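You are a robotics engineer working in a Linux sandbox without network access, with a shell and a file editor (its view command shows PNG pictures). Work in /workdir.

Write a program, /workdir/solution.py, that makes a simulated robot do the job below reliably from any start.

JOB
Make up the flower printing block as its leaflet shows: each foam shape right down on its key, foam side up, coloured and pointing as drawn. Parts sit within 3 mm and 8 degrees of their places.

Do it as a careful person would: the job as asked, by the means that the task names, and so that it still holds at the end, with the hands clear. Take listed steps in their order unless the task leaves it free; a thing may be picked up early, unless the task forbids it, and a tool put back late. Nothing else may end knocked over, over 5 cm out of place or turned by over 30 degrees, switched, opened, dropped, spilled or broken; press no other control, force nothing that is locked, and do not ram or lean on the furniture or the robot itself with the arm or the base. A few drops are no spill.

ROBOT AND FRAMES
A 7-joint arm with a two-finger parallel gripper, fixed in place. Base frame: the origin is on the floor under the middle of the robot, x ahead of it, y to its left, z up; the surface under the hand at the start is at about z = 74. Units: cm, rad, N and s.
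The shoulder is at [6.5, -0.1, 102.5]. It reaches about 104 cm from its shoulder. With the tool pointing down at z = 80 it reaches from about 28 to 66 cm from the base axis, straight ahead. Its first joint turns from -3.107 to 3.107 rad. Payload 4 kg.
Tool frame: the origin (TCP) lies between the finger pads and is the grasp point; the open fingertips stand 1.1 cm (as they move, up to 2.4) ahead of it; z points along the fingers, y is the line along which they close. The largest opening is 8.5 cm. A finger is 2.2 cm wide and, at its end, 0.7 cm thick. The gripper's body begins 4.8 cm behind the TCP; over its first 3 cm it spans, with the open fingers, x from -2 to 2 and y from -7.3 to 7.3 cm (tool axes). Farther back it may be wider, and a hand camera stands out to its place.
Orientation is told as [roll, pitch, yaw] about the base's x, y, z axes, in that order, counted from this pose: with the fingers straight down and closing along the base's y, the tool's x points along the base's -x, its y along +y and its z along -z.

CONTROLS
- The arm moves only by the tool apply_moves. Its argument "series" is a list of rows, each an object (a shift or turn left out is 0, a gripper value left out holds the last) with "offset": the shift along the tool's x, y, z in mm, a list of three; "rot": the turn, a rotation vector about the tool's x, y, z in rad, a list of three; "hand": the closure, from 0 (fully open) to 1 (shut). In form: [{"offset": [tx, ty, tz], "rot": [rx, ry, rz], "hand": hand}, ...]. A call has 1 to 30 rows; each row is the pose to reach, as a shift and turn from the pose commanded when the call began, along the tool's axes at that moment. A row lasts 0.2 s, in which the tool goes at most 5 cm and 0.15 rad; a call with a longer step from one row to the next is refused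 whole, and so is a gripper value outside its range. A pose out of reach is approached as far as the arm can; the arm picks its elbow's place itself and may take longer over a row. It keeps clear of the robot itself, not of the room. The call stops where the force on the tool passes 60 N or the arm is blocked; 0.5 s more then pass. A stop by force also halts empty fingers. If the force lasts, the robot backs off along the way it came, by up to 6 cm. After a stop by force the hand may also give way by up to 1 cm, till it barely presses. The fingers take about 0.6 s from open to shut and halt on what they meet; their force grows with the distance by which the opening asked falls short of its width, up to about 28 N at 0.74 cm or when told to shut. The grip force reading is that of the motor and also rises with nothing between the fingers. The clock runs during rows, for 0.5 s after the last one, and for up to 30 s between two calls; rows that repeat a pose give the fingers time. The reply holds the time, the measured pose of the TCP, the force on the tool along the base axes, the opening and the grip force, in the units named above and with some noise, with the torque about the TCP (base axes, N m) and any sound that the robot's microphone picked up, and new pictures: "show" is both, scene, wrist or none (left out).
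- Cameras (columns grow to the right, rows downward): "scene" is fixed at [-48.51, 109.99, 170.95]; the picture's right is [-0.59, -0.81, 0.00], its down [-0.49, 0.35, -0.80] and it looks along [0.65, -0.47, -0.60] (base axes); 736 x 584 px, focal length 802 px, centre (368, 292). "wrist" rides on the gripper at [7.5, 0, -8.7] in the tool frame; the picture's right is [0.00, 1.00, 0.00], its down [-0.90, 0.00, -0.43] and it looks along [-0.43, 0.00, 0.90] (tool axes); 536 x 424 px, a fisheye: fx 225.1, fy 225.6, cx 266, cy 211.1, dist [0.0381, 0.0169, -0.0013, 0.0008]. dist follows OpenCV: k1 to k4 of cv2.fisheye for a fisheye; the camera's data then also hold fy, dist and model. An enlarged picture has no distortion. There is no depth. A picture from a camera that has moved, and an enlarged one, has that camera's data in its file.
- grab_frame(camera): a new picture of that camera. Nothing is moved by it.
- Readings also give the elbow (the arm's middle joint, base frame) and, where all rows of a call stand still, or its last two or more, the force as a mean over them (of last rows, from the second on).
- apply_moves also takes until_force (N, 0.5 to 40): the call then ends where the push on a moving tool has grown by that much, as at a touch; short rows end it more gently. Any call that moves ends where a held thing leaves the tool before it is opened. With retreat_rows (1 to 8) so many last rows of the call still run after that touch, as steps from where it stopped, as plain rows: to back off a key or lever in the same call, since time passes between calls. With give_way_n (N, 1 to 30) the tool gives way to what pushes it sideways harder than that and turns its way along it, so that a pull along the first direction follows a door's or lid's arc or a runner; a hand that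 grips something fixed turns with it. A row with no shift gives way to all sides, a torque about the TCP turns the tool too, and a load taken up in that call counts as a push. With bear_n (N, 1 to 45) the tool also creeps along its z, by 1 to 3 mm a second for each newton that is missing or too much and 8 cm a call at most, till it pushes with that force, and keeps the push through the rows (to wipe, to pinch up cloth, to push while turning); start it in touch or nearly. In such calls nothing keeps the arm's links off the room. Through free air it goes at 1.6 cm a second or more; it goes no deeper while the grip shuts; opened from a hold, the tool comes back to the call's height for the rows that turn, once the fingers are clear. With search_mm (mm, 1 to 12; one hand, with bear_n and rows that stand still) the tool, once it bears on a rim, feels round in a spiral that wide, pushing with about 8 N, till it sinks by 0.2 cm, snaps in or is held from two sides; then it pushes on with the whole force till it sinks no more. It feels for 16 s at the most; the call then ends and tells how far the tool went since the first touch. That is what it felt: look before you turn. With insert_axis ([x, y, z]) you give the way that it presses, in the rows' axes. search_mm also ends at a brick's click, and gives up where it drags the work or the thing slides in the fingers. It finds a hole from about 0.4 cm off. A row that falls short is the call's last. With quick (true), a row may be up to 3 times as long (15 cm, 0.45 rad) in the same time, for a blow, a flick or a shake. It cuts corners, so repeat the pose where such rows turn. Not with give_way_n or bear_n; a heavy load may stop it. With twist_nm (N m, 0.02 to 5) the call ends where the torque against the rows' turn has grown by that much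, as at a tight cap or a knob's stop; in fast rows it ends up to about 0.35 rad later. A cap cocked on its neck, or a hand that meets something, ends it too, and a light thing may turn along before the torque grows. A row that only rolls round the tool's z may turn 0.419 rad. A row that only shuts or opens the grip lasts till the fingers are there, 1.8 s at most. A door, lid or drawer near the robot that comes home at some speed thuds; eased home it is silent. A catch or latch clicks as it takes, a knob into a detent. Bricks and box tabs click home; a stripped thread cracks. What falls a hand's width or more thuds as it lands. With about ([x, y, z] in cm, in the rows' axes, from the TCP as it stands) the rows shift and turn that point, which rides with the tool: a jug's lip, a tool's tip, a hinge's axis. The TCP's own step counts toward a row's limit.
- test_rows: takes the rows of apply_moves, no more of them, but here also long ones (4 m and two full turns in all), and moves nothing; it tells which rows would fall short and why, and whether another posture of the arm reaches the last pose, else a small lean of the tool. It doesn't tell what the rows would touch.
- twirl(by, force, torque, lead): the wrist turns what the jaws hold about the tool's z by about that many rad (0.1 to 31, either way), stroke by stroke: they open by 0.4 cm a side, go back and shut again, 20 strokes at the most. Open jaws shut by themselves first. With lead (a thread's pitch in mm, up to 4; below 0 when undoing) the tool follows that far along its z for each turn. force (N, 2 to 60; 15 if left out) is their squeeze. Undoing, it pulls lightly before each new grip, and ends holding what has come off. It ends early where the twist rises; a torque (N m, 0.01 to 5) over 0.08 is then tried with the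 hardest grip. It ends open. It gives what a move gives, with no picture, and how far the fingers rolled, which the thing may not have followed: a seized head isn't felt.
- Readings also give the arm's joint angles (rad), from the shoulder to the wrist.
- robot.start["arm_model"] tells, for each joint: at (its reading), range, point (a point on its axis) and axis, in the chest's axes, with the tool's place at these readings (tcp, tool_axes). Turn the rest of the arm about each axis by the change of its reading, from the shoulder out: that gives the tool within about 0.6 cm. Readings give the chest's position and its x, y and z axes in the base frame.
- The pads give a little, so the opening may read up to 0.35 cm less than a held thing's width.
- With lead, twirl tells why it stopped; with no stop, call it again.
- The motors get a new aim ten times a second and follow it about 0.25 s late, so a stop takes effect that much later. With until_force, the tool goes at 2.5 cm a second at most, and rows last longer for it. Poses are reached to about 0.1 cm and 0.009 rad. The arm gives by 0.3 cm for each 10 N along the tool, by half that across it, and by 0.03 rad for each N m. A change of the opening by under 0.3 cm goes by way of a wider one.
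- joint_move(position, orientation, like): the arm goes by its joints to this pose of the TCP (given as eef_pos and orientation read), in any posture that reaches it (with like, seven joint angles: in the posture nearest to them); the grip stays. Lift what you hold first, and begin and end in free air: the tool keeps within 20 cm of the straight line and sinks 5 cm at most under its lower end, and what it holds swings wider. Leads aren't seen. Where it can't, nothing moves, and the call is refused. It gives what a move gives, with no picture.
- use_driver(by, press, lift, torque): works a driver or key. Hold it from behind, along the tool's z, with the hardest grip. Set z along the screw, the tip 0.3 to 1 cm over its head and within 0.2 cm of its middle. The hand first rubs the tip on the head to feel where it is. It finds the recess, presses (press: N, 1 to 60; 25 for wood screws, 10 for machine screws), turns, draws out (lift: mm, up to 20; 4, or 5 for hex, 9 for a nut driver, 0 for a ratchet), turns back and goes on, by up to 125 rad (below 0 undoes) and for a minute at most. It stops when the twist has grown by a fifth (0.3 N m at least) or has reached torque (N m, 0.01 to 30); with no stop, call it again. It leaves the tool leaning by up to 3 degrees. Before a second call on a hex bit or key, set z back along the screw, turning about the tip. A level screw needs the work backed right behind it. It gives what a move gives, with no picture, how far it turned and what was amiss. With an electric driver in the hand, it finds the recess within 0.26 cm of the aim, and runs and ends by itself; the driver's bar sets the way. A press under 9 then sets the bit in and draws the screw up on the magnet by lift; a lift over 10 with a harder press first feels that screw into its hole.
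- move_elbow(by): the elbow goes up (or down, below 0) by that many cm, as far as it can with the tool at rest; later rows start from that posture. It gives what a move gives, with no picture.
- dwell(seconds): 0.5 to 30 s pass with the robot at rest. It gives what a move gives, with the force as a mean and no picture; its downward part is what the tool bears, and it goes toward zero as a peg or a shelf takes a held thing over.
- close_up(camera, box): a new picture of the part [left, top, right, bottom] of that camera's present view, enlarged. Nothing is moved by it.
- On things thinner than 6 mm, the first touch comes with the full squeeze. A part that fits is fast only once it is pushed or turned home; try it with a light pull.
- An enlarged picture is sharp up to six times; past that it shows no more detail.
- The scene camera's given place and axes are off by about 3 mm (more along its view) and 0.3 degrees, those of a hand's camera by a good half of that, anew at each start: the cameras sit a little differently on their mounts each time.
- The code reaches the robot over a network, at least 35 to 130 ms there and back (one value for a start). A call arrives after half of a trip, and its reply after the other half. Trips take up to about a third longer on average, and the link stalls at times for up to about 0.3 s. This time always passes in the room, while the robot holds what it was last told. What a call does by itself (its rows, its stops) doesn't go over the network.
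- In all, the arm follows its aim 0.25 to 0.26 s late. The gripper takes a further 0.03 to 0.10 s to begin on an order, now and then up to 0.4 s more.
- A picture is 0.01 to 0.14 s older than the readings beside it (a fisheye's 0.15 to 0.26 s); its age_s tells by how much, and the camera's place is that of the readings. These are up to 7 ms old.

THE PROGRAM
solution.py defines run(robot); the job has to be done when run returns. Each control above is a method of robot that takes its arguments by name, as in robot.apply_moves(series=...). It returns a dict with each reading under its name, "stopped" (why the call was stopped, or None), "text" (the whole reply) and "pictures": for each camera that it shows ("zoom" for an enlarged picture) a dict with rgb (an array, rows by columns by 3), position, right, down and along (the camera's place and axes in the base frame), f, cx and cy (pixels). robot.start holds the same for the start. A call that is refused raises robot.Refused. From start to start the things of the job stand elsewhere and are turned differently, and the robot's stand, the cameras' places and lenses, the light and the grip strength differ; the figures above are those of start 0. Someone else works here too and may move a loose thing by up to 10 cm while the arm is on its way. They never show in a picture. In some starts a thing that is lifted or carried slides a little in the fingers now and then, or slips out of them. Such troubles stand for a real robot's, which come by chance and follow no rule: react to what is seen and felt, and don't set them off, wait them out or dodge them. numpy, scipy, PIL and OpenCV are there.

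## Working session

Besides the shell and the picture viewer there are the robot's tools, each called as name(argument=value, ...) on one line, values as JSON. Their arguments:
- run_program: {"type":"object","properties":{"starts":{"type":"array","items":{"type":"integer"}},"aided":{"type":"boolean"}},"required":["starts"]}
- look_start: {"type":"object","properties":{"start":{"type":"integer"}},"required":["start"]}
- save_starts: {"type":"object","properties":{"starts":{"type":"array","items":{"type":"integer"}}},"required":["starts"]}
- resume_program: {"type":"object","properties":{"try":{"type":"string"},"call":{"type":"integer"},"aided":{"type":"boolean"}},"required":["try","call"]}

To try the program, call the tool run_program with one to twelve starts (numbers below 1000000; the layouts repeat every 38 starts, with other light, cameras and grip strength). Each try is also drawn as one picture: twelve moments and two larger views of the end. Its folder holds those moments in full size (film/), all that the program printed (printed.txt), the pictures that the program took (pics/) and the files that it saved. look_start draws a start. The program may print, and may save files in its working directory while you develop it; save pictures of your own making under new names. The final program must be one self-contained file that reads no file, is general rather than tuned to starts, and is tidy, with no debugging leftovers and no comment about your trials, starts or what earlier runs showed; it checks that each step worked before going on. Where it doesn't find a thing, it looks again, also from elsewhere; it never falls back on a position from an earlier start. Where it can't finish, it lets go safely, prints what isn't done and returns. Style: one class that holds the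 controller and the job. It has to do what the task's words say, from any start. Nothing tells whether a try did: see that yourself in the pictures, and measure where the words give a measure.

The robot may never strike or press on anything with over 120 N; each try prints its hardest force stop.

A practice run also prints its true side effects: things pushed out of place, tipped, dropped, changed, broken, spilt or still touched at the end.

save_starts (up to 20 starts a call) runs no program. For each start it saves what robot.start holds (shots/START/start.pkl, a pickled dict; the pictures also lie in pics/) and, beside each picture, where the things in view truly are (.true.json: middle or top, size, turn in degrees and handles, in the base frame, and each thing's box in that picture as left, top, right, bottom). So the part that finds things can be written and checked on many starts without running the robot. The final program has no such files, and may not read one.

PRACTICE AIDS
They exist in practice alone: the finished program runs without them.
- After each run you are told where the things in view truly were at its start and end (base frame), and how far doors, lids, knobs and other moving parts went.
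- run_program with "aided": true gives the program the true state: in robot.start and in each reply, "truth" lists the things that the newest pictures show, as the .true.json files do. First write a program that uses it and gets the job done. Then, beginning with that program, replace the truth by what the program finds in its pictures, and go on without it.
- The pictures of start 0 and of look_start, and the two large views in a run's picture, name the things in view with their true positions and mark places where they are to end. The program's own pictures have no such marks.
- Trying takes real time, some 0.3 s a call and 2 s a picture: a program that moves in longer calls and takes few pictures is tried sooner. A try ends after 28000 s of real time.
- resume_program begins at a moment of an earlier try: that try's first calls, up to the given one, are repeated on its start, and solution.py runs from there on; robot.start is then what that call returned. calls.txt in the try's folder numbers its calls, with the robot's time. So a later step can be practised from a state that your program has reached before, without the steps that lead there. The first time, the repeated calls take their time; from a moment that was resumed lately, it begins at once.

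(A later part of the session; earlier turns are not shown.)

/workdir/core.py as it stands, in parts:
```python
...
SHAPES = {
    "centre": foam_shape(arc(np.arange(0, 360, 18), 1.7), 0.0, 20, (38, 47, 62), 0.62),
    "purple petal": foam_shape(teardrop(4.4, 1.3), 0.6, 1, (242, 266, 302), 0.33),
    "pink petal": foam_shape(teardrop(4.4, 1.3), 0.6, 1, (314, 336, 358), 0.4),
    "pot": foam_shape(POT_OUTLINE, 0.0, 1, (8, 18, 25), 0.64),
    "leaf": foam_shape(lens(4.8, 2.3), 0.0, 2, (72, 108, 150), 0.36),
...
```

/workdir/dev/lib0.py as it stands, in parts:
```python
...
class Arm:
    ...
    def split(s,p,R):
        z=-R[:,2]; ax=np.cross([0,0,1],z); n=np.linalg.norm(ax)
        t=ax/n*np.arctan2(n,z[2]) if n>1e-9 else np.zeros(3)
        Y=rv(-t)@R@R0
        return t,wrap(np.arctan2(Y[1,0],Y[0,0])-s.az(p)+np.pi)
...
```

run_program(starts=[28,29,30,31,32,33,34,35,36,37])

```text
start 28: the program ran to its end; ended at 626 s after 425 calls; force stops 0; side effects: none; picture: runs/030_start28/film.png
truly, at the start (base frame, cm): flower centre middle [4.1, 51.9, 74.6], turned 91.0 degrees; pink petal middle [21.0, 30.0, 74.6], turned 133.0 degrees; purple petal middle [14.8, 68.1, 75.5], turned 91.0 degrees; pink petal middle [22.2, 69.2, 75.5], turned -30.0 degrees; purple petal middle [43.5, 14.7, 74.6], turned -128.0 degrees; pink petal middle [16.3, 58.8, 75.5], turned 110.0 degrees; purple petal middle [58.7, 65.9, 74.6], turned 121.0 degrees; flower stem middle [55.5, 44.1, 75.5], turned -58.0 degrees; leaf shape middle [14.1, 38.3, 74.6], turned 24.0 degrees; leaf shape middle [50.8, 36.2, 75.5], turned 42.0 degrees; pot shape middle [39.3, 40.6, 75.5], turned -107.0 degrees; raindrop shape middle [-4.1, 57.8, 74.6], turned -11.0 degrees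; raindrop shape middle [49.5, 54.3, 75.5], turned -110.0 degrees; yellow t-shirt middle [55.4, 22.4, 77.2], its own corners (two of the hem, then the upper outer ends) [[51.6, 21.6, 74.1], [53.0, 20.2, 74.3], [62.9, 17.1, 74.1], [46.6, 22.2, 74.6]], the middle of its top edge [60.9, 32.6, 74.4], 21% lying open; printing block middle [28.6, 52.7, 76.0], turned -45.0 degrees
truly, at the end (base frame, cm): flower centre middle [31.9, 56.0, 77.1], turned 135.0 degrees; pink petal middle [27.3, 54.9, 77.1], turned -165.0 degrees; purple petal middle [36.5, 57.3, 77.1], turned 15.0 degrees; pink petal middle [33.2, 60.7, 77.1], turned 75.0 degrees; purple petal middle [30.7, 51.5, 77.1], turned -105.0 degrees; pink petal middle [35.3, 52.7, 77.1], turned -45.0 degrees; purple petal middle [28.6, 59.5, 77.1], turned 135.0 degrees; flower stem middle [25.1, 49.3, 77.1], turned 45.0 degrees; leaf shape middle [21.6, 52.3, 77.1], turned 105.0 degrees; leaf shape middle [28.1, 45.7, 77.1], turned -15.0 degrees; pot shape middle [21.2, 45.4, 77.1], turned -45.0 degrees; raindrop shape middle [40.8, 55.1, 77.1], turned -135.0 degrees; raindrop shape middle [31.0, 65.0, 77.1], turned -135.0 degrees; printing block middle [28.6, 52.7, 76.0], turned -45.0 degrees; work board middle [28.6, 52.7, 74.8], turned -45.0 degrees
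All shapes are on their keys.

start 29: the program ran to its end; ended at 886 s after 632 calls; force stops 0; side effects: none; picture: runs/030_start29/film.png
truly, at the start (base frame, cm): flower centre middle [52.4, 55.7, 74.6], turned 46.0 degrees; pink petal middle [44.2, 6.8, 75.4], turned -53.0 degrees; purple petal middle [15.3, 37.0, 75.5], turned -46.0 degrees; pink petal middle [31.1, 61.8, 75.5], turned 142.0 degrees; purple petal middle [64.5, 25.6, 75.5], turned 147.0 degrees; pink petal middle [25.7, 58.8, 75.5], turned -87.0 degrees; purple petal middle [35.2, 13.2, 74.6], turned -41.0 degrees; flower stem middle [44.2, 59.2, 74.6], turned 161.0 degrees; leaf shape middle [21.3, 26.5, 74.6], turned 121.0 degrees; leaf shape middle [57.3, 22.3, 75.5], turned 74.0 degrees; pot shape middle [46.5, 30.6, 75.5], turned -127.0 degrees; raindrop shape middle [22.2, 47.0, 75.5], turned -65.0 degrees; raindrop shape middle [60.2, 37.0, 75.5], turned 58.0 degrees; printing block middle [35.7, 38.5, 76.0], turned -45.0 degrees; work board middle [35.7, 38.5, 74.8], turned -45.0 degrees
truly, at the end (base frame, cm): flower centre middle [39.0, 42.1, 77.1], turned 136.0 degrees; pink petal middle [34.4, 40.8, 77.1], turned -165.0 degrees; purple petal middle [43.6, 43.3, 77.1], turned 15.0 degrees; pink petal middle [42.4, 38.7, 77.1], turned -45.0 degrees; purple petal middle [35.6, 45.4, 77.1], turned 135.0 degrees; pink petal middle [40.3, 46.7, 77.1], turned 75.0 degrees; purple petal middle [37.8, 37.4, 77.1], turned -105.0 degrees; flower stem middle [32.2, 35.2, 77.1], turned -135.0 degrees; leaf shape middle [35.3, 31.7, 77.1], turned 165.0 degrees; leaf shape middle [28.7, 38.2, 77.1], turned 105.0 degrees; pot shape middle [28.4, 31.4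, 77.1], turned -45.0 degrees; raindrop shape middle [38.0, 50.9, 77.1], turned -135.0 degrees; raindrop shape middle [47.9, 41.1, 77.1], turned -135.0 degrees; printing block middle [35.6, 38.6, 76.0], turned -45.0 degrees; work board middle [35.7, 38.6, 74.8], turned -45.0 degrees; yellow t-shirt middle [62.5, 8.2, 77.2], its own corners (two of the hem, then the upper outer ends) [[58.7, 7.5, 74.1], [60.1, 6.1, 74.3], [70.0, 2.9, 74.1], [53.6, 8.0, 74.6]], the middle of its top edge [68.0, 18.5, 74.4], 21% lying open
Trying again: the pink petal is no longer where it was.
Trying again: the shape slipped out of the fingers.
Trying again: the shape slipped out of the fingers.
All shapes are on their keys.

start 30: the program ran to its end; ended at 721 s after 482 calls; force stops 0; side effects: none; picture: runs/030_start30/film.png
truly, at the start (base frame, cm): flower centre middle [4.2, 56.1, 75.5], turned 63.0 degrees; pink petal middle [42.6, 27.8, 75.5], turned 45.0 degrees; purple petal middle [24.2, 62.2, 75.5], turned -162.0 degrees; pink petal middle [17.5, 66.0, 75.5], turned 48.0 degrees; purple petal middle [51.8, 36.8, 75.5], turned 122.0 degrees; pink petal middle [-2.2, 58.0, 75.3], turned 47.0 degrees; purple petal middle [20.9, 29.5, 75.1], turned -28.0 degrees; flower stem middle [34.9, 14.2, 74.6], turned -57.0 degrees; leaf shape middle [14.1, 51.0, 75.5], turned -100.0 degrees; leaf shape middle [46.1, 32.0, 75.5], turned 156.0 degrees; pot shape middle [36.3, 34.4, 75.5], turned 58.0 degrees; raindrop shape middle [3.9, 44.0, 74.6], turned -10.0 degrees; raindrop shape middle [44.6, 39.0, 75.5], turned 171.0 degrees; printing block middle [28.6, 45.6, 76.0], turned -45.0 degrees; work board middle [28.6, 45.6, 74.8], turned -45.0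 degrees; orange t-shirt middle [-4.9, 72.0, 77.2], its own corners (two of the hem, then the upper outer ends) [[-1.1, 72.8, 74.1], [-2.4, 74.2, 74.3], [-12.4, 77.3, 74.1], [4.0, 72.2, 74.6]], the middle of its top edge [-10.4, 61.8, 74.4], 21% lying open
truly, at the end (base frame, cm): flower centre middle [31.9, 49.0, 77.1], turned 135.0 degrees; pink petal middle [35.3, 45.7, 77.1], turned -45.0 degrees; purple petal middle [36.5, 50.3, 77.1], turned 15.0 degrees; pink petal middle [33.2, 53.7, 77.1], turned 75.0 degrees; purple petal middle [28.6, 52.4, 77.1], turned 135.0 degrees; pink petal middle [27.3, 47.8, 77.1], turned -165.0 degrees; purple petal middle [30.7, 44.4, 77.1], turned -104.0 degrees; flower stem middle [25.1, 42.2, 77.1], turned 45.0 degrees; leaf shape middle [28.2, 38.7, 77.1], turned 165.0 degrees; leaf shape middle [21.6, 45.2, 77.1], turned 105.0 degrees; pot shape middle [21.3, 38.3, 77.1], turned -45.0 degrees; raindrop shape middle [40.9, 48.1, 77.1], turned -135.0 degrees; raindrop shape middle [31.0, 58.0, 77.1], turned -135.0 degrees; printing block middle [28.6, 45.6, 76.0], turned -45.0 degrees; work board middle [28.6, 45.6, 74.8], turned -45.0 degrees; yellow t-shirt middle [55.4, 15.3, 77.2], its own corners (two of the hem, then the upper outer ends) [[51.6, 14.5, 74.1], [53.0, 13.2, 74.3], [62.9, 10.0, 74.1], [46.6, 15.1, 74.6]], the middle of its top edge [60.9, 25.5, 74.4], 21% lying open
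All shapes are on their keys.

start 31: the program ran to its end; ended at 672 s after 451 calls; force stops 0; side effects: none; picture: runs/030_start31/film.png
truly, at the start (base frame, cm): flower centre middle [32.2, 50.6, 75.5], turned -45.0 degrees; pink petal middle [68.9, 45.7, 74.6], turned 129.0 degrees; purple petal middle [55.2, 55.7, 75.5], turned -53.0 degrees; pink petal middle [40.4, 59.2, 75.5], turned 112.0 degrees; purple petal middle [53.1, 15.6, 75.5], turned 39.0 degrees; pink petal middle [38.9, 67.7, 75.5], turned -17.0 degrees; purple petal middle [62.2, 36.3, 75.5], turned -73.0 degrees; flower stem middle [60.0, 18.3, 75.5], turned -16.0 degrees; leaf shape middle [27.3, 33.2, 74.6], turned 133.0 degrees; leaf shape middle [66.5, 27.6, 75.5], turned -15.0 degrees; pot shape middle [55.9, 25.7, 75.5], turned 50.0 degrees; raindrop shape middle [16.3, 51.5, 75.5], turned 169.0 degrees; raindrop shape middle [69.1, 36.4, 75.5], turned 142.0 degrees; yellow t-shirt middle [73.1, 11.8, 77.2], its own corners (two of the hem, then the upper outer ends) [[69.3, 11.0, 74.1], [70.7, 9.6, 74.3], [80.6, 6.5, 74.1], [64.2, 11.6, 74.6]], the middle of its top edge [78.6, 22.0, 74.4], 21% lying open; printing block middle [46.3, 42.1, 76.0], turned -45.0 degrees; work board middle [46.3, 42.1, 74.8], turned -45.0 degrees
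truly, at the end (base frame, cm): flower centre middle [49.6, 45.5, 77.1], turned -45.0 degrees; pink petal middle [45.0, 44.2, 77.1], turned -165.0 degrees; purple petal middle [54.2, 46.8, 77.1], turned 15.0 degrees; pink petal middle [53.0, 42.2, 77.1], turned -45.0 degrees; purple petal middle [48.4, 40.9, 77.1], turned -105.0 degrees; pink petal middle [50.8, 50.1, 77.1], turned 75.0 degrees; purple petal middle [46.2, 48.9, 77.1], turned 135.0 degrees; flower stem middle [42.8, 38.6, 77.1], turned 45.0 degrees; leaf shape middle [39.3, 41.6, 77.1], turned 105.0 degrees; leaf shape middle [45.8, 35.1, 77.1], turned -15.0 degrees; pot shape middle [39.0, 34.8, 77.1], turned -45.0 degrees; raindrop shape middle [58.5, 44.5, 77.1], turned -135.0 degrees; raindrop shape middle [48.5, 54.4, 77.1], turned -135.0 degrees; printing block middle [46.2, 42.1, 76.0], turned -45.0 degrees; work board middle [46.2, 42.0, 74.8], turned -45.0 degrees; yellow t-shirt middle [73.1, 11.8, 77.2], its own corners (two of the hem, then the upper outer ends) [[69.3, 11.0, 74.1], [70.7, 9.6, 74.3], [80.6, 6.5, 74.1], [64.2, 11.6, 74.6]], the middle of its top edge [78.6, 22.0, 74.4], 21% lying open
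All shapes are on their keys.

start 32: the program ran to its end; ended at 780 s after 523 calls; force stops 0; side effects: none; picture: runs/030_start32/film.png
truly, at the start (base frame, cm): flower centre middle [1.9, 52.7, 74.6], turned -168.0 degrees; pink petal middle [46.5, 11.9, 74.6], turned -172.0 degrees; purple petal middle [11.4, 42.8, 74.6], turned -70.0 degrees; pink petal middle [16.1, 57.8, 75.5], turned 111.0 degrees; purple petal middle [62.1, 39.2, 75.5], turned 77.0 degrees; pink petal middle [4.5, 59.4, 74.6], turned -131.0 degrees; purple petal middle [19.3, 37.3, 75.0], turned 139.0 degrees; flower stem middle [52.9, 23.9, 75.5], turned 33.0 degrees; leaf shape middle [14.0, 50.3, 75.5], turned -61.0 degrees; leaf shape middle [59.5, 29.3, 75.5], turned 129.0 degrees; pot shape middle [47.0, 30.2, 75.5], turned 98.0 degrees; raindrop shape middle [7.1, 49.8, 75.2], turned -122.0 degrees; raindrop shape middle [64.1, 50.3, 74.6], turned 65.0 degrees; yellow t-shirt middle [62.5, 15.3, 77.2], its own corners (two of the hem, then the upper outer ends) [[58.7, 14.5, 74.1], [60.1, 13.2, 74.3], [70.0, 10.0, 74.1], [53.6, 15.1, 74.6]], the middle of its top edge [68.0, 25.5, 74.4], 21% lying open
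truly, at the end (base frame, cm): flower centre middle [39.1, 48.9, 77.1], turned -45.0 degrees; pink petal middle [34.4, 47.7, 77.1], turned -165.0 degrees; purple petal middle [35.7, 52.3, 77.1], turned 135.0 degrees; pink petal middle [42.5, 45.5, 77.1], turned -45.0 degrees; purple petal middle [43.7, 50.2, 77.1], turned 14.0 degrees; pink petal middle [40.4, 53.5, 77.1], turned 75.0 degrees; purple petal middle [37.8, 44.3, 77.1], turned -106.0 degrees; flower stem middle [32.3, 42.2, 77.1], turned 45.0 degrees; leaf shape middle [35.2, 38.6, 77.1], turned -15.0 degrees; leaf shape middle [28.7, 45.2, 77.1], turned 105.0 degrees; pot shape middle [28.4, 38.3, 77.1], turned -45.0 degrees; raindrop shape middle [48.0, 47.9, 77.1], turned -135.0 degrees; raindrop shape middle [38.1, 57.9, 77.1], turned -135.0 degrees; printing block middle [35.7, 45.5, 76.0], turned -45.0 degrees; work board middle [35.7, 45.6, 74.8], turned -45.0 degrees; yellow t-shirt middle [62.5, 15.3, 77.2], its own corners (two of the hem, then the upper outer ends) [[58.7, 14.5, 74.1], [60.1, 13.2, 74.3], [70.0, 10.0, 74.1], [53.6, 15.1, 74.6]], the middle of its top edge [68.0, 25.5, 74.4], 21% lying open
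All shapes are on their keys.

start 33: the program ran to its end; ended at 648 s after 441 calls; force stops 0; side effects: none; picture: runs/030_start33/film.png
truly, at the start (base frame, cm): flower centre middle [29.7, 25.4, 74.6], turned -67.0 degrees; pink petal middle [67.9, -6.3, 74.6], turned 84.0 degrees; purple petal middle [42.9, 40.1, 75.5], turned 5.0 degrees; pink petal middle [42.0, 28.9, 75.5], turned 14.0 degrees; purple petal middle [31.1, -10.6, 75.4], turned 148.0 degrees; pink petal middle [49.6, 28.7, 75.5], turned -121.0 degrees; purple petal middle [67.8, 20.2, 74.6], turned -97.0 degrees; flower stem middle [60.2, -15.4, 75.5], turned 13.0 degrees; leaf shape middle [29.2, 30.8, 75.1], turned 164.0 degrees; leaf shape middle [51.2, -10.6, 75.5], turned -90.0 degrees; pot shape middle [44.7, -7.0, 75.5], turned -48.0 degrees; raindrop shape middle [28.3, 39.5, 74.6], turned 129.0 degrees; raindrop shape middle [57.7, -6.5, 75.5], turned 50.0 degrees; printing block middle [47.5, 12.0, 76.0], turned -90.0 degrees; work board middle [47.5, 12.0, 74.8], turned -90.0 degrees
truly, at the end (base frame, cm): flower centre middle [52.3, 12.2, 77.1], turned -90.0 degrees; pink petal middle [48.1, 14.5, 77.1], turned 150.0 degrees; purple petal middle [56.4, 9.8, 77.1], turned -30.0 degrees; pink petal middle [52.2, 7.4, 77.1], turned -90.0 degrees; purple petal middle [48.1, 9.8, 77.1], turned -150.0 degrees; pink petal middle [56.4, 14.5, 77.1], turned 30.0 degrees; purple petal middle [52.3, 16.9, 77.1], turned 90.0 degrees; flower stem middle [42.6, 12.2, 77.1], turned 0.0 degrees; leaf shape middle [42.3, 16.7, 77.1], turned 61.0 degrees; leaf shape middle [42.3, 7.6, 77.1], turned -59.0 degrees; pot shape middle [37.2, 12.1, 77.1],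 turned -90.0 degrees; raindrop shape middle [57.8, 5.2, 77.1], turned 180.0 degrees; raindrop shape middle [57.8, 19.2, 77.1], turned -180.0 degrees; printing block middle [47.4, 12.1, 76.0], turned -90.0 degrees; work board middle [47.5, 12.1, 74.8], turned -90.0 degrees; yellow t-shirt middle [45.0, -28.4, 77.2], its own corners (two of the hem, then the upper outer ends) [[41.8, -26.2, 74.1], [41.8, -28.1, 74.3], [46.6, -37.4, 74.1], [38.6, -22.2, 74.6]], the middle of its top edge [56.2, -25.0, 74.4], 21% lying open
Trying again: the shape slipped out of the fingers.
Trying again: the leaf is no longer where it was.
All shapes are on their keys.

start 34: the program ran to its end; ended at 788 s after 557 calls; force stops 0; side effects: none; picture: runs/030_start34/film.png
truly, at the start (base frame, cm): flower centre middle [51.8, 45.9, 75.3], turned 137.0 degrees; pink petal middle [43.1, 4.1, 74.6], turned -13.0 degrees; purple petal middle [26.8, 49.7, 75.5], turned -55.0 degrees; pink petal middle [26.9, 23.4, 75.3], turned 60.0 degrees; purple petal middle [32.5, 15.4, 75.0], turned -32.0 degrees; pink petal middle [23.0, 67.7, 75.5], turned -155.0 degrees; purple petal middle [61.7, 29.3, 75.5], turned 43.0 degrees; flower stem middle [48.6, 16.3, 75.5], turned 31.0 degrees; leaf shape middle [11.9, 35.0, 74.6], turned -13.0 degrees; leaf shape middle [57.6, 20.9, 75.5], turned -107.0 degrees; pot shape middle [42.0, 24.3, 75.5], turned -88.0 degrees; raindrop shape middle [6.2, 49.1, 75.5], turned -52.0 degrees; raindrop shape middle [59.6, 38.5, 75.2], turned -120.0 degrees; printing block middle [35.7, 38.5, 76.0], turned -45.0 degrees; work board middle [35.7, 38.5, 74.8], turned -45.0 degrees; orange t-shirt middle [2.2, 65.0, 77.2], its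 own corners (two of the hem, then the upper outer ends) [[6.0, 65.7, 74.1], [4.6, 67.1, 74.3], [-5.3, 70.3, 74.1], [11.1, 65.1, 74.6]], the middle of its top edge [-3.3, 54.7, 74.4], 21% lying open
truly, at the end (base frame, cm): flower centre middle [39.1, 41.9, 77.1], turned 135.0 degrees; pink petal middle [40.4, 46.5, 77.1], turned 75.0 degrees; purple petal middle [43.7, 43.2, 77.1], turned 14.0 degrees; pink petal middle [34.5, 40.7, 77.1], turned -165.0 degrees; purple petal middle [37.9, 37.3, 77.1], turned -104.0 degrees; pink petal middle [42.5, 38.6, 77.1], turned -45.0 degrees; purple petal middle [35.7, 45.4, 77.1], turned 135.0 degrees; flower stem middle [32.3, 35.2, 77.1], turned 45.0 degrees; leaf shape middle [35.3, 31.6, 77.1], turned -15.0 degrees; leaf shape middle [28.8, 38.1, 77.1], turned -75.0 degrees; pot shape middle [28.4, 31.3, 77.1], turned -45.0 degrees; raindrop shape middle [38.2, 50.9, 77.1], turned -135.0 degrees; raindrop shape middle [48.0, 41.0, 77.1], turned -135.0 degrees; printing block middle [35.7, 38.6, 76.0], turned -45.0 degrees; work board middle [35.7, 38.6, 74.8], turned -45.0 degrees; yellow t-shirt middle [62.5, 8.2, 77.2], its own corners (two of the hem, then the upper outer ends) [[58.7, 7.5, 74.1], [60.1, 6.1, 74.3], [70.0, 2.9, 74.1], [53.6, 8.0, 74.6]], the middle of its top edge [68.0, 18.5, 74.4], 21% lying open
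Trying again: the fingers did not close on the leaf.
All shapes are on their keys.

start 35: the program ran to its end; ended at 750 s after 495 calls; force stops 0; side effects: none; picture: runs/030_start35/film.png
truly, at the start (base frame, cm): flower centre middle [15.6, 72.9, 75.5], turned 159.0 degrees; pink petal middle [41.2, 16.7, 74.6], turned -33.0 degrees; purple petal middle [27.2, 74.7, 75.5], turned 117.0 degrees; pink petal middle [-1.1, 55.7, 74.6], turned 64.0 degrees; purple petal middle [46.6, 29.8, 75.5], turned -177.0 degrees; pink petal middle [6.7, 50.9, 75.2], turned 129.0 degrees; purple petal middle [55.6, 50.8, 75.2], turned -147.0 degrees; flower stem middle [51.0, 64.7, 74.6], turned -80.0 degrees; leaf shape middle [9.8, 60.5, 75.5], turned 26.0 degrees; leaf shape middle [46.0, 40.1, 75.5], turned 81.0 degrees; pot shape middle [37.1, 38.5, 75.5], turned -40.0 degrees; raindrop shape middle [2.5, 67.0, 75.5], turned -97.0 degrees; raindrop shape middle [46.4, 54.2, 75.5], turned 51.0 degrees; printing block middle [28.6, 52.7, 76.0], turned -45.0 degrees; work board middle [28.6, 52.7, 74.8], turned -45.0 degrees; orange t-shirt middle [-4.9, 79.1, 77.2], its own corners (two of the hem, then the upper outer ends) [[-1.1, 79.9, 74.1], [-2.4, 81.2, 74.3], [-12.4, 84.4, 74.1], [4.0, 79.3, 74.6]], the middle of its top edge [-10.4, 68.9, 74.4], 21% lying open
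truly, at the end (base frame, cm): flower centre middle [32.1, 56.1, 77.1], turned 135.0 degrees; pink petal middle [27.4, 54.8, 77.1], turned -165.0 degrees; purple petal middle [36.7, 57.3, 77.1], turned 15.0 degrees; pink petal middle [35.5, 52.7, 77.1], turned -45.0 degrees; purple petal middle [30.8, 51.4, 77.1], turned -105.0 degrees; pink petal middle [33.3, 60.7, 77.1], turned 75.0 degrees; purple petal middle [28.7, 59.4, 77.1], turned 135.0 degrees; flower stem middle [25.3, 49.3, 77.1], turned -135.0 degrees; leaf shape middle [21.7, 52.2, 77.1], turned -75.0 degrees; leaf shape middle [28.3, 45.7, 77.1], turned 166.0 degrees; pot shape middle [21.4, 45.4, 77.1], turned -45.0 degrees; raindrop shape middle [31.1, 65.0, 77.1], turned -135.0 degrees; raindrop shape middle [41.0, 55.1, 77.1], turned -135.0 degrees; printing block middle [28.7, 52.7, 76.0], turned -45.0 degrees; work board middle [28.7, 52.6, 74.8], turned -45.0 degrees; yellow t-shirt middle [55.4, 22.4, 77.2], its own corners (two of the hem, then the upper outer ends) [[51.6, 21.6, 74.1], [53.0, 20.2, 74.3], [62.9, 17.1, 74.1], [46.6, 22.2, 74.6]], the middle of its top edge [60.9, 32.6, 74.4], 21% lying open
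Trying again: the centre is no longer where it was.
All shapes are on their keys.

start 36: the program ran to its end; ended at 860 s after 578 calls; force stops 0; side effects: none; picture: runs/030_start36/film.png
truly, at the start (base frame, cm): flower centre middle [2.8, 53.4, 74.6], turned -13.0 degrees; pink petal middle [23.3, 30.4, 74.6], turned -59.0 degrees; purple petal middle [16.3, 39.4, 74.6], turned 108.0 degrees; pink petal middle [48.9, 57.4, 75.2], turned -125.0 degrees; purple petal middle [35.9, 21.8, 75.4], turned -138.0 degrees; pink petal middle [18.4, 71.8, 75.5], turned -48.0 degrees; purple petal middle [33.6, 31.2, 75.5], turned 105.0 degrees; flower stem middle [41.5, 25.1, 75.5], turned 108.0 degrees; leaf shape middle [10.9, 46.2, 75.2], turned -173.0 degrees; leaf shape middle [56.9, 36.6, 75.5], turned -47.0 degrees; pot shape middle [38.7, 37.7, 75.5], turned 32.0 degrees; raindrop shape middle [4.0, 65.5, 75.1], turned -64.0 degrees; raindrop shape middle [55.8, 55.0, 74.6], turned 25.0 degrees; printing block middle [32.2, 49.1, 76.0], turned -45.0 degrees; work board middle [32.2, 49.1, 74.8], turned -45.0 degrees
truly, at the end (base frame, cm): flower centre middle [35.4, 52.4, 77.1], turned -45.0 degrees; pink petal middle [36.7, 56.9, 77.1], turned 75.0 degrees; purple petal middle [32.0, 55.7, 77.1], turned 135.0 degrees; pink petal middle [30.8, 51.1, 77.1], turned -165.0 degrees; purple petal middle [34.2, 47.7, 77.1], turned -105.0 degrees; pink petal middle [38.8, 49.0, 77.1], turned -45.0 degrees; purple petal middle [40.0, 53.6, 77.1], turned 15.0 degrees; flower stem middle [28.6, 45.6, 77.1], turned -135.0 degrees; leaf shape middle [31.6, 42.0, 77.1], turned 165.0 degrees; leaf shape middle [25.1, 48.5, 77.1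], turned -75.0 degrees; pot shape middle [24.7, 41.7, 77.1], turned -45.0 degrees; raindrop shape middle [44.3, 51.3, 77.1], turned -135.0 degrees; raindrop shape middle [34.4, 61.3, 77.1], turned -135.0 degrees; printing block middle [32.0, 48.9, 76.0], turned -45.0 degrees; work board middle [32.1, 48.9, 74.8], turned -45.0 degrees
Trying again: the purple petal is no longer where it was.
All shapes are on their keys.

start 37: the program ran to its end; ended at 666 s after 453 calls; force stops 0; side effects: none; picture: runs/030_start37/film.png
truly, at the start (base frame, cm): flower centre middle [30.0, 69.3, 75.5], turned -2.0 degrees; pink petal middle [50.9, 43.3, 75.5], turned 139.0 degrees; purple petal middle [18.1, 37.6, 74.6], turned 107.0 degrees; pink petal middle [23.6, 66.8, 75.5], turned -114.0 degrees; purple petal middle [44.8, 21.8, 75.5], turned 163.0 degrees; pink petal middle [6.6, 59.5, 75.5], turned -98.0 degrees; purple petal middle [58.8, 41.9, 75.5], turned -62.0 degrees; flower stem middle [43.0, 41.9, 75.5], turned 76.0 degrees; leaf shape middle [7.8, 52.8, 75.5], turned -129.0 degrees; leaf shape middle [52.6, 29.1, 75.5], turned -4.0 degrees; pot shape middle [40.4, 30.1, 75.5], turned 169.0 degrees; raindrop shape middle [0.2, 56.9, 75.2], turned -116.0 degrees; raindrop shape middle [47.2, 47.2, 75.5], turned -127.0 degrees; yellow t-shirt middle [59.0, 18.8, 77.2], its own corners (two of the hem, then the upper outer ends) [[55.2, 18.1, 74.1], [56.5, 16.7, 74.3], [66.5, 13.5, 74.1], [50.1, 18.6, 74.6]], the middle of its top edge [64.5, 29.1, 74.4], 21% lying open
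truly, at the end (base frame, cm): flower centre middle [35.5, 52.6, 77.1], turned 136.0 degrees; pink petal middle [36.7, 57.2, 77.1], turned 75.0 degrees; purple petal middle [34.3, 47.9, 77.1], turned -104.0 degrees; pink petal middle [38.9, 49.2, 77.1], turned -45.0 degrees; purple petal middle [32.1, 56.0, 77.1], turned 135.0 degrees; pink petal middle [30.9, 51.3, 77.1], turned -165.0 degrees; purple petal middle [40.1, 53.9, 77.1], turned 15.0 degrees; flower stem middle [28.8, 45.8, 77.1], turned 46.0 degrees; leaf shape middle [25.2, 48.7, 77.1], turned 104.0 degrees; leaf shape middle [31.8, 42.2, 77.1], turned -13.0 degrees; pot shape middle [24.9, 41.9, 77.1], turned -44.0 degrees; raindrop shape middle [44.4, 51.7, 77.1], turned -135.0 degrees; raindrop shape middle [34.5, 61.5, 77.1], turned -135.0 degrees; printing block middle [32.1, 49.2, 76.0], turned -45.0 degrees; work board middle [32.2, 49.2, 74.8], turned -45.0 degrees
All shapes are on their keys.
```

```bash
cd /workdir; ls runs/030_start29 runs/030_start29/film | head -50; ls runs/030_start29/pics | head -8; ls runs/030_start29/pics | wc -l; cat runs/030_start29/printed.txt; head -c 1500 runs/030_start29/calls.txt
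```

```text
runs/030_start29:
calls.txt
film
film.png
pics
printed.txt
solution.py

runs/030_start29/film:
00_0s.png
01_29s.png
02_63s.png
03_99s.png
04_140s.png
05_204s.png
06_323s.png
07_444s.png
08_577s.png
09_679s.png
10_795s.png
11_886s.png
000_scene.json
000_scene.png
000_wrist.json
000_wrist.png
001_scene.json
001_scene.png
004_zoom.json
004_zoom.png
396
Trying again: the pink petal is no longer where it was.
Trying again: the shape slipped out of the fingers.
Trying again: the shape slipped out of the fingers.
All shapes are on their keys.
1 0.1 s grab_frame
2 5.5 s apply_moves
3 5.6 s close_up
4 10.9 s apply_moves
5 10.9 s close_up
6 12.6 s apply_moves
7 12.7 s close_up
8 14.5 s apply_moves
9 14.6 s close_up
10 17.6 s apply_moves
11 17.7 s close_up
12 20.3 s apply_moves
13 20.4 s close_up
14 23.6 s apply_moves
15 23.6 s close_up
16 25.9 s apply_moves
17 26.0 s close_up
18 28.5 s apply_moves
19 28.6 s close_up
20 32.2 s apply_moves
21 32.3 s close_up
22 34.5 s apply_moves
23 34.6 s close_up
24 38.0 s apply_moves
25 38.1 s close_up
26 40.5 s apply_moves
27 40.6 s close_up
28 44.6 s apply_moves
29 44.7 s close_up
30 47.2 s apply_moves
31 47.2 s close_up
32 49.8 s apply_moves
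33 49.8 s close_up
34 52.4 s apply_moves
35 52.4 s close_up
36 55.0 s apply_moves
37 55.0 s close_up
38 57.5 s apply_moves
39 57.5 s close_up
40 60.7 s apply_moves
41 60.8 s close_up
42 63.1 s apply_moves
43 63.1 s close_up
44 65.3 s apply_moves
45 65.4 s close_up
46 66.8 s test_rows
47 69.0 s apply_moves
48 69.0 s close_up
49 70.2 s apply_moves
50 72.0 s apply_moves
51 73.4 s apply_moves
52 75.2 s apply_moves
53 77.5 s apply_moves
54 77.6 s close_up
55 78.9 s apply_moves
56 82.6 s apply_moves
57 84.2 s apply_moves
58 86.1 s apply_moves
59 87.7 s apply_moves
60 89.9 s apply_moves
61 91.5 s apply_moves
62 93.6 s apply_moves
63 95.2 s apply_moves
64 97.2 s apply_moves
65 98.8 s apply_moves
66 101.4 s apply_moves
67 103.1 s apply_moves
68 104.1 s apply_moves
69 105.7 s apply_moves
70 107.6 s apply_moves
71 107.7 s close_up
72 110.1 s apply_moves
```

View /workdir/runs/030_start29/film.png

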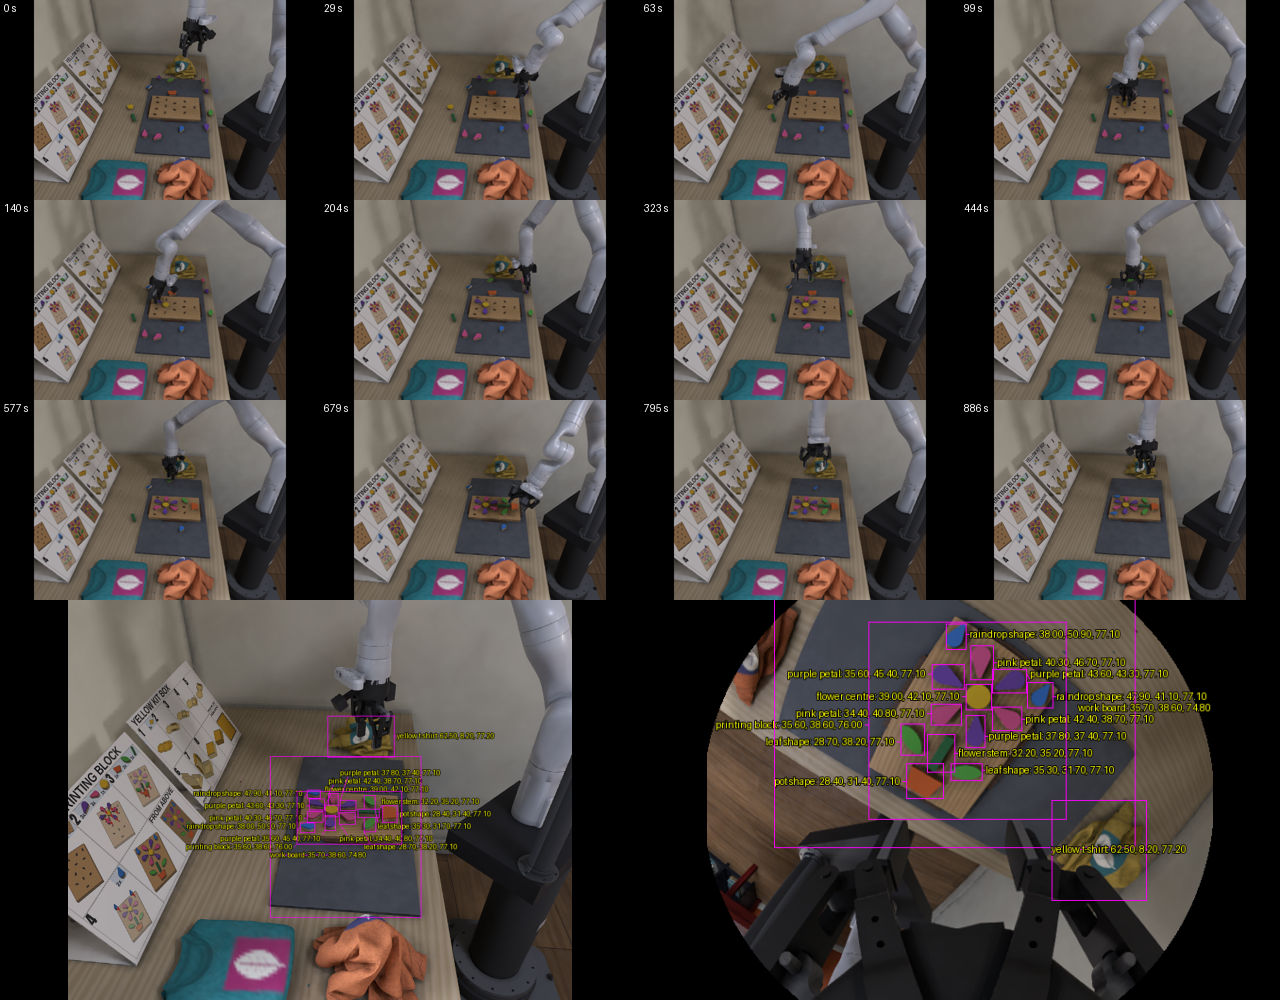

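save_starts(starts=[28,29,30,31,32,33,34,35,36,37])

```text
shots/28: start.pkl, pics/000_scene.true.json, pics/000_wrist.true.json
shots/29: start.pkl, pics/000_scene.true.json, pics/000_wrist.true.json
shots/30: start.pkl, pics/000_scene.true.json, pics/000_wrist.true.json
shots/31: start.pkl, pics/000_scene.true.json, pics/000_wrist.true.json
shots/32: start.pkl, pics/000_scene.true.json, pics/000_wrist.true.json
shots/33: start.pkl, pics/000_scene.true.json, pics/000_wrist.true.json
shots/34: start.pkl, pics/000_scene.true.json, pics/000_wrist.true.json
shots/35: start.pkl, pics/000_scene.true.json, pics/000_wrist.true.json
shots/36: start.pkl, pics/000_scene.true.json, pics/000_wrist.true.json
shots/37: start.pkl, pics/000_scene.true.json, pics/000_wrist.true.json
```

```bash
cd /workdir && cmp core.py solution.py && cmp solution.py runs/030_start29/solution.py && cat > dev/check30.py <<'EOF'
import numpy as np
# end truth of run 030: block (x,y,yaw), then kind,x,y,yaw (all z were 77.1)
D = {
28: ((28.6,52.7,-45), "c 31.9 56.0 135;k 27.3 54.9 -165;u 36.5 57.3 15;k 33.2 60.7 75;u 30.7 51.5 -105;k 35.3 52.7 -45;u 28.6 59.5 135;s 25.1 49.3 45;l 21.6 52.3 105;l 28.1 45.7 -15;p 21.2 45.4 -45;r 40.8 55.1 -135;r 31.0 65.0 -135"),
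29: ((35.6,38.6,-45), "c 39.0 42.1 136;k 34.4 40.8 -165;u 43.6 43.3 15;k 42.4 38.7 -45;u 35.6 45.4 135;k 40.3 46.7 75;u 37.8 37.4 -105;s 32.2 35.2 -135;l 35.3 31.7 165;l 28.7 38.2 105;p 28.4 31.4 -45;r 38.0 50.9 -135;r 47.9 41.1 -135"),
30: ((28.6,45.6,-45), "c 31.9 49.0 135;k 35.3 45.7 -45;u 36.5 50.3 15;k 33.2 53.7 75;u 28.6 52.4 135;k 27.3 47.8 -165;u 30.7 44.4 -104;s 25.1 42.2 45;l 28.2 38.7 165;l 21.6 45.2 105;p 21.3 38.3 -45;r 40.9 48.1 -135;r 31.0 58.0 -135"),
31: ((46.2,42.1,-45), "c 49.6 45.5 -45;k 45.0 44.2 -165;u 54.2 46.8 15;k 53.0 42.2 -45;u 48.4 40.9 -105;k 50.8 50.1 75;u 46.2 48.9 135;s 42.8 38.6 45;l 39.3 41.6 105;l 45.8 35.1 -15;p 39.0 34.8 -45;r 58.5 44.5 -135;r 48.5 54.4 -135"),
32: ((35.7,45.5,-45), "c 39.1 48.9 -45;k 34.4 47.7 -165;u 35.7 52.3 135;k 42.5 45.5 -45;u 43.7 50.2 14;k 40.4 53.5 75;u 37.8 44.3 -106;s 32.3 42.2 45;l 35.2 38.6 -15;l 28.7 45.2 105;p 28.4 38.3 -45;r 48.0 47.9 -135;r 38.1 57.9 -135"),
33: ((47.4,12.1,-90), "c 52.3 12.2 -90;k 48.1 14.5 150;u 56.4 9.8 -30;k 52.2 7.4 -90;u 48.1 9.8 -150;k 56.4 14.5 30;u 52.3 16.9 90;s 42.6 12.2 0;l 42.3 16.7 61;l 42.3 7.6 -59;p 37.2 12.1 -90;r 57.8 5.2 180;r 57.8 19.2 -180"),
34: ((35.7,38.6,-45), "c 39.1 41.9 135;k 40.4 46.5 75;u 43.7 43.2 14;k 34.5 40.7 -165;u 37.9 37.3 -104;k 42.5 38.6 -45;u 35.7 45.4 135;s 32.3 35.2 45;l 35.3 31.6 -15;l 28.8 38.1 -75;p 28.4 31.3 -45;r 38.2 50.9 -135;r 48.0 41.0 -135"),
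35: ((28.7,52.7,-45), "c 32.1 56.1 135;k 27.4 54.8 -165;u 36.7 57.3 15;k 35.5 52.7 -45;u 30.8 51.4 -105;k 33.3 60.7 75;u 28.7 59.4 135;s 25.3 49.3 -135;l 21.7 52.2 -75;l 28.3 45.7 166;p 21.4 45.4 -45;r 31.1 65.0 -135;r 41.0 55.1 -135"),
36: ((32.0,48.9,-45), "c 35.4 52.4 -45;k 36.7 56.9 75;u 32.0 55.7 135;k 30.8 51.1 -165;u 34.2 47.7 -105;k 38.8 49.0 -45;u 40.0 53.6 15;s 28.6 45.6 -135;l 31.6 42.0 165;l 25.1 48.5 -75;p 24.7 41.7 -45;r 44.3 51.3 -135;r 34.4 61.3 -135"),
37: ((32.1,49.2,-45), "c 35.5 52.6 136;k 36.7 57.2 75;u 34.3 47.9 -104;k 38.9 49.2 -45;u 32.1 56.0 135;k 30.9 51.3 -165;u 40.1 53.9 15;s 28.8 45.8 46;l 25.2 48.7 104;l 31.8 42.2 -13;p 24.9 41.9 -44;r 44.4 51.7 -135;r 34.5 61.5 -135"),
}
import sys; sys.path.insert(0,'.')
import core
N={'c':'centre','k':'pink petal','u':'purple petal','s':'stem','l':'leaf','p':'pot','r':'raindrop'}
for s,((bx,by,ba),txt) in D.items():
    a=np.radians(ba); R=np.array([[np.cos(a),-np.sin(a)],[np.sin(a),np.cos(a)]])
    items=[(N[t.split()[0]],*map(float,t.split()[1:])) for t in txt.split(';')]
    used=set(); wd=wa=0
    for kind,x,y,h in sum(core.LEAFLET,[]):
        sh=core.SHAPES[kind]; hh=np.radians(h)
        want=np.array([bx,by])+R@(np.array([x,y])-sh.pocket[0]*np.array([np.cos(hh),np.sin(hh)]))
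        d,i=min((np.hypot(*(np.array(it[1:3])-want)),i) for i,it in enumerate(items) if it[0]==kind)
        per=180 if sh.symmetry>1 else 360
        da=abs((items[i][3]-ba-h+per/2)%per-per/2); used.add(i); wd=max(wd,d); wa=max(wa,da)
    print(s,len(used),'shapes; worst %.1f mm, %.0f deg'%(10*wd,wa))
EOF
python dev/check30.py; ls shots/28/pics; cat mont.py
```

```text
28 13 shapes; worst 1.4 mm, 0 deg
29 13 shapes; worst 1.3 mm, 1 deg
30 13 shapes; worst 1.5 mm, 1 deg
31 13 shapes; worst 1.1 mm, 0 deg
32 13 shapes; worst 1.4 mm, 1 deg
33 13 shapes; worst 1.4 mm, 1 deg
34 13 shapes; worst 1.5 mm, 1 deg
35 13 shapes; worst 1.0 mm, 1 deg
36 13 shapes; worst 1.1 mm, 0 deg
37 13 shapes; worst 1.4 mm, 2 deg
000_scene.json
000_scene.png
000_scene.true.json
000_wrist.json
000_wrist.png
000_wrist.true.json
import cv2,sys,numpy as np
# usage: mont.py out cols cellw files...
out,cols,w=sys.argv[1],int(sys.argv[2]),int(sys.argv[3])
ims=[cv2.imread(f) for f in sys.argv[4:]]
h=max(int(i.shape[0]*w/i.shape[1]) for i in ims)
cells=[]
for f,i in zip(sys.argv[4:],ims):
    i=cv2.resize(i,(w,int(i.shape[0]*w/i.shape[1])),interpolation=cv2.INTER_AREA if w<i.shape[1] else cv2.INTER_CUBIC)
    c=np.zeros((h,w,3),np.uint8);c[:i.shape[0]]=i
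    cv2.putText(c,f.split('/')[-1][:-4],(3,12),0,0.42,(0,255,255),1)
    cells.append(c)
while len(cells)%cols: cells.append(np.zeros((h,w,3),np.uint8))
cv2.imwrite(out,np.vstack([np.hstack(cells[i:i+cols]) for i in range(0,len(cells),cols)]))
```

```bash
cd /workdir && python mont.py /tmp/a.png 4 480 shots/{28,29,30,31,32,33,34,35,36,37}/pics/000_scene.png && python -c "
from PIL import Image; print(Image.open('/tmp/a.png').size)"
```

```text
(1920, 1140)
```

View /tmp/a.png

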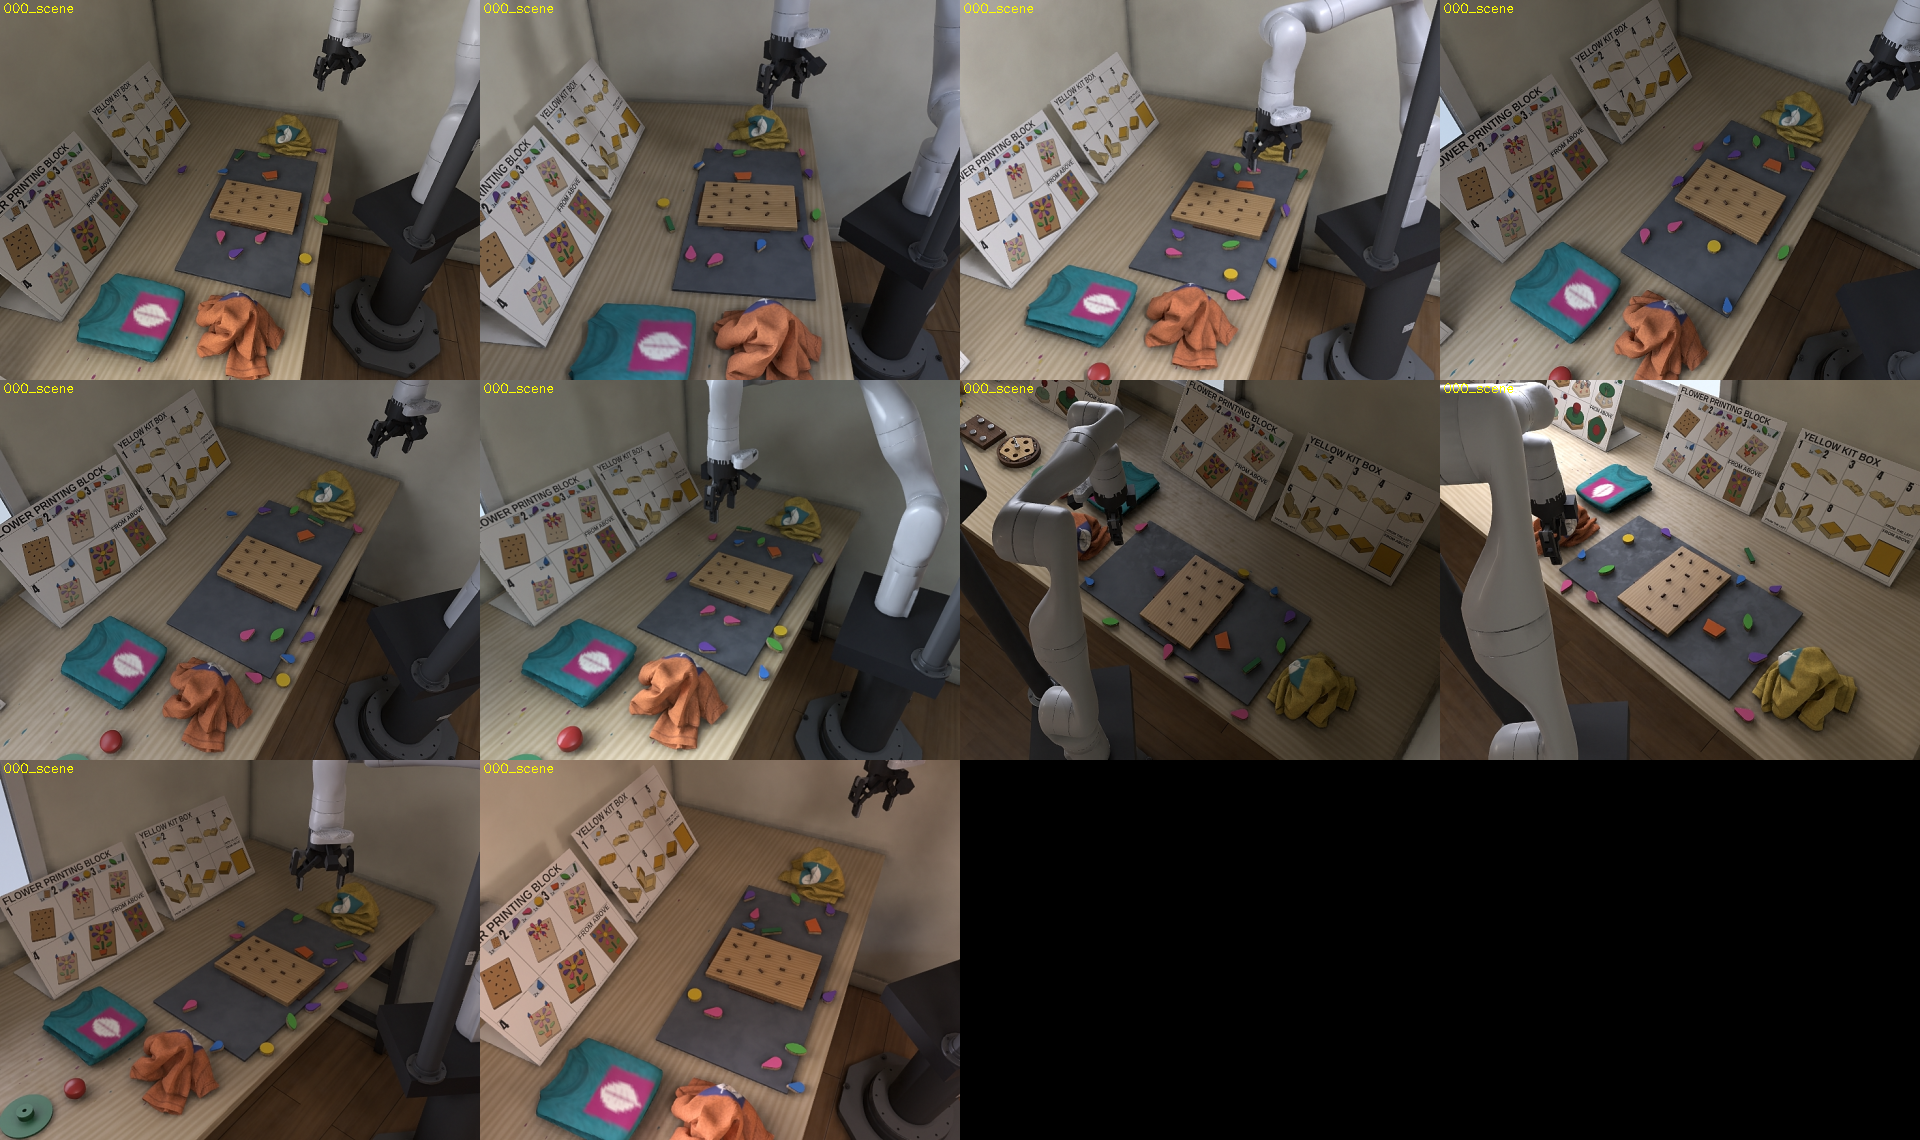

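```bash
cd /workdir && cat > dev/leaf30.py <<'EOF'
import pickle,glob,json,cv2,numpy as np
B={28:(28.6,52.7,-45),29:(35.7,38.5,-45),30:(28.6,45.6,-45),31:(46.3,42.1,-45),32:(35.7,45.6,-45),33:(47.5,12,-90),34:(35.7,38.5,-45),35:(28.6,52.7,-45),36:(32.2,49.1,-45),37:(32.2,49.2,-45)}
def cam(s):
    p=pickle.load(open(f'shots/{s}/start.pkl','rb'))['pictures']['scene']
    x,y,a=B[s];a=np.radians(a);R=np.array([[np.cos(a),-np.sin(a),0],[np.sin(a),np.cos(a),0],[0,0,1]])
    return p,R.T@(np.array(p['position'])-[x,y,0]),R.T@np.array([p['right'],p['down'],p['along']]).T
k=736/480
def tri(obs):
    A=0;b=0
    for s,(u,v) in obs:
        p,o,M=cam(s);d=M@[(u*k-p['cx'])/p['f'],(v*k-p['cy'])/p['f'],1];d/=np.linalg.norm(d)
        P=np.eye(3)-np.outer(d,d);A=A+P;b=b+P@o
    return np.linalg.solve(A,b)
c=tri([(29,(83,245)),(34,(1212-960,465-380)),(36,(103,940-760))])
c2=tri([(29,(111,212)),(34,(1247-960,477-380)),(36,(140,925-760))])
c3=tri([(29,(42,205)),(34,(1230-960,434-380)),(36,(83,903-760))])
ex=(c2-c)/np.linalg.norm(c2-c);up=c3-c;up-=ex*(up@ex);up/=np.linalg.norm(up)
cells=[]
for s in B:
    p,o,M=cam(s)
    u,v=np.meshgrid(np.linspace(-8,8,300),np.linspace(9,-9,340))
    q=((c+u[...,None]*ex+v[...,None]*up)-o)@M
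    px=(q[...,:2]/q[...,2:]*p['f']+[p['cx'],p['cy']]).astype(np.float32)
    im=cv2.remap(p['rgb'][...,::-1].copy(),px,None,cv2.INTER_CUBIC).astype(np.float32)
    im=np.clip(im*235/np.percentile(im.reshape(-1,3),90,axis=0),0,255).astype(np.uint8)
    cv2.putText(im,str(s),(4,20),0,0.7,(0,0,255),2)
    end=cv2.imread(f'runs/030_start{s}/film.png')[600:1000,706:1214]
    cells.append(np.vstack([im,cv2.resize(end,(300,236),interpolation=cv2.INTER_AREA)]))
cv2.imwrite('/tmp/b.png',np.vstack([np.hstack(cells[:5]),np.hstack(cells[5:])]))
EOF
python dev/leaf30.py
```

```text
(no output)
```

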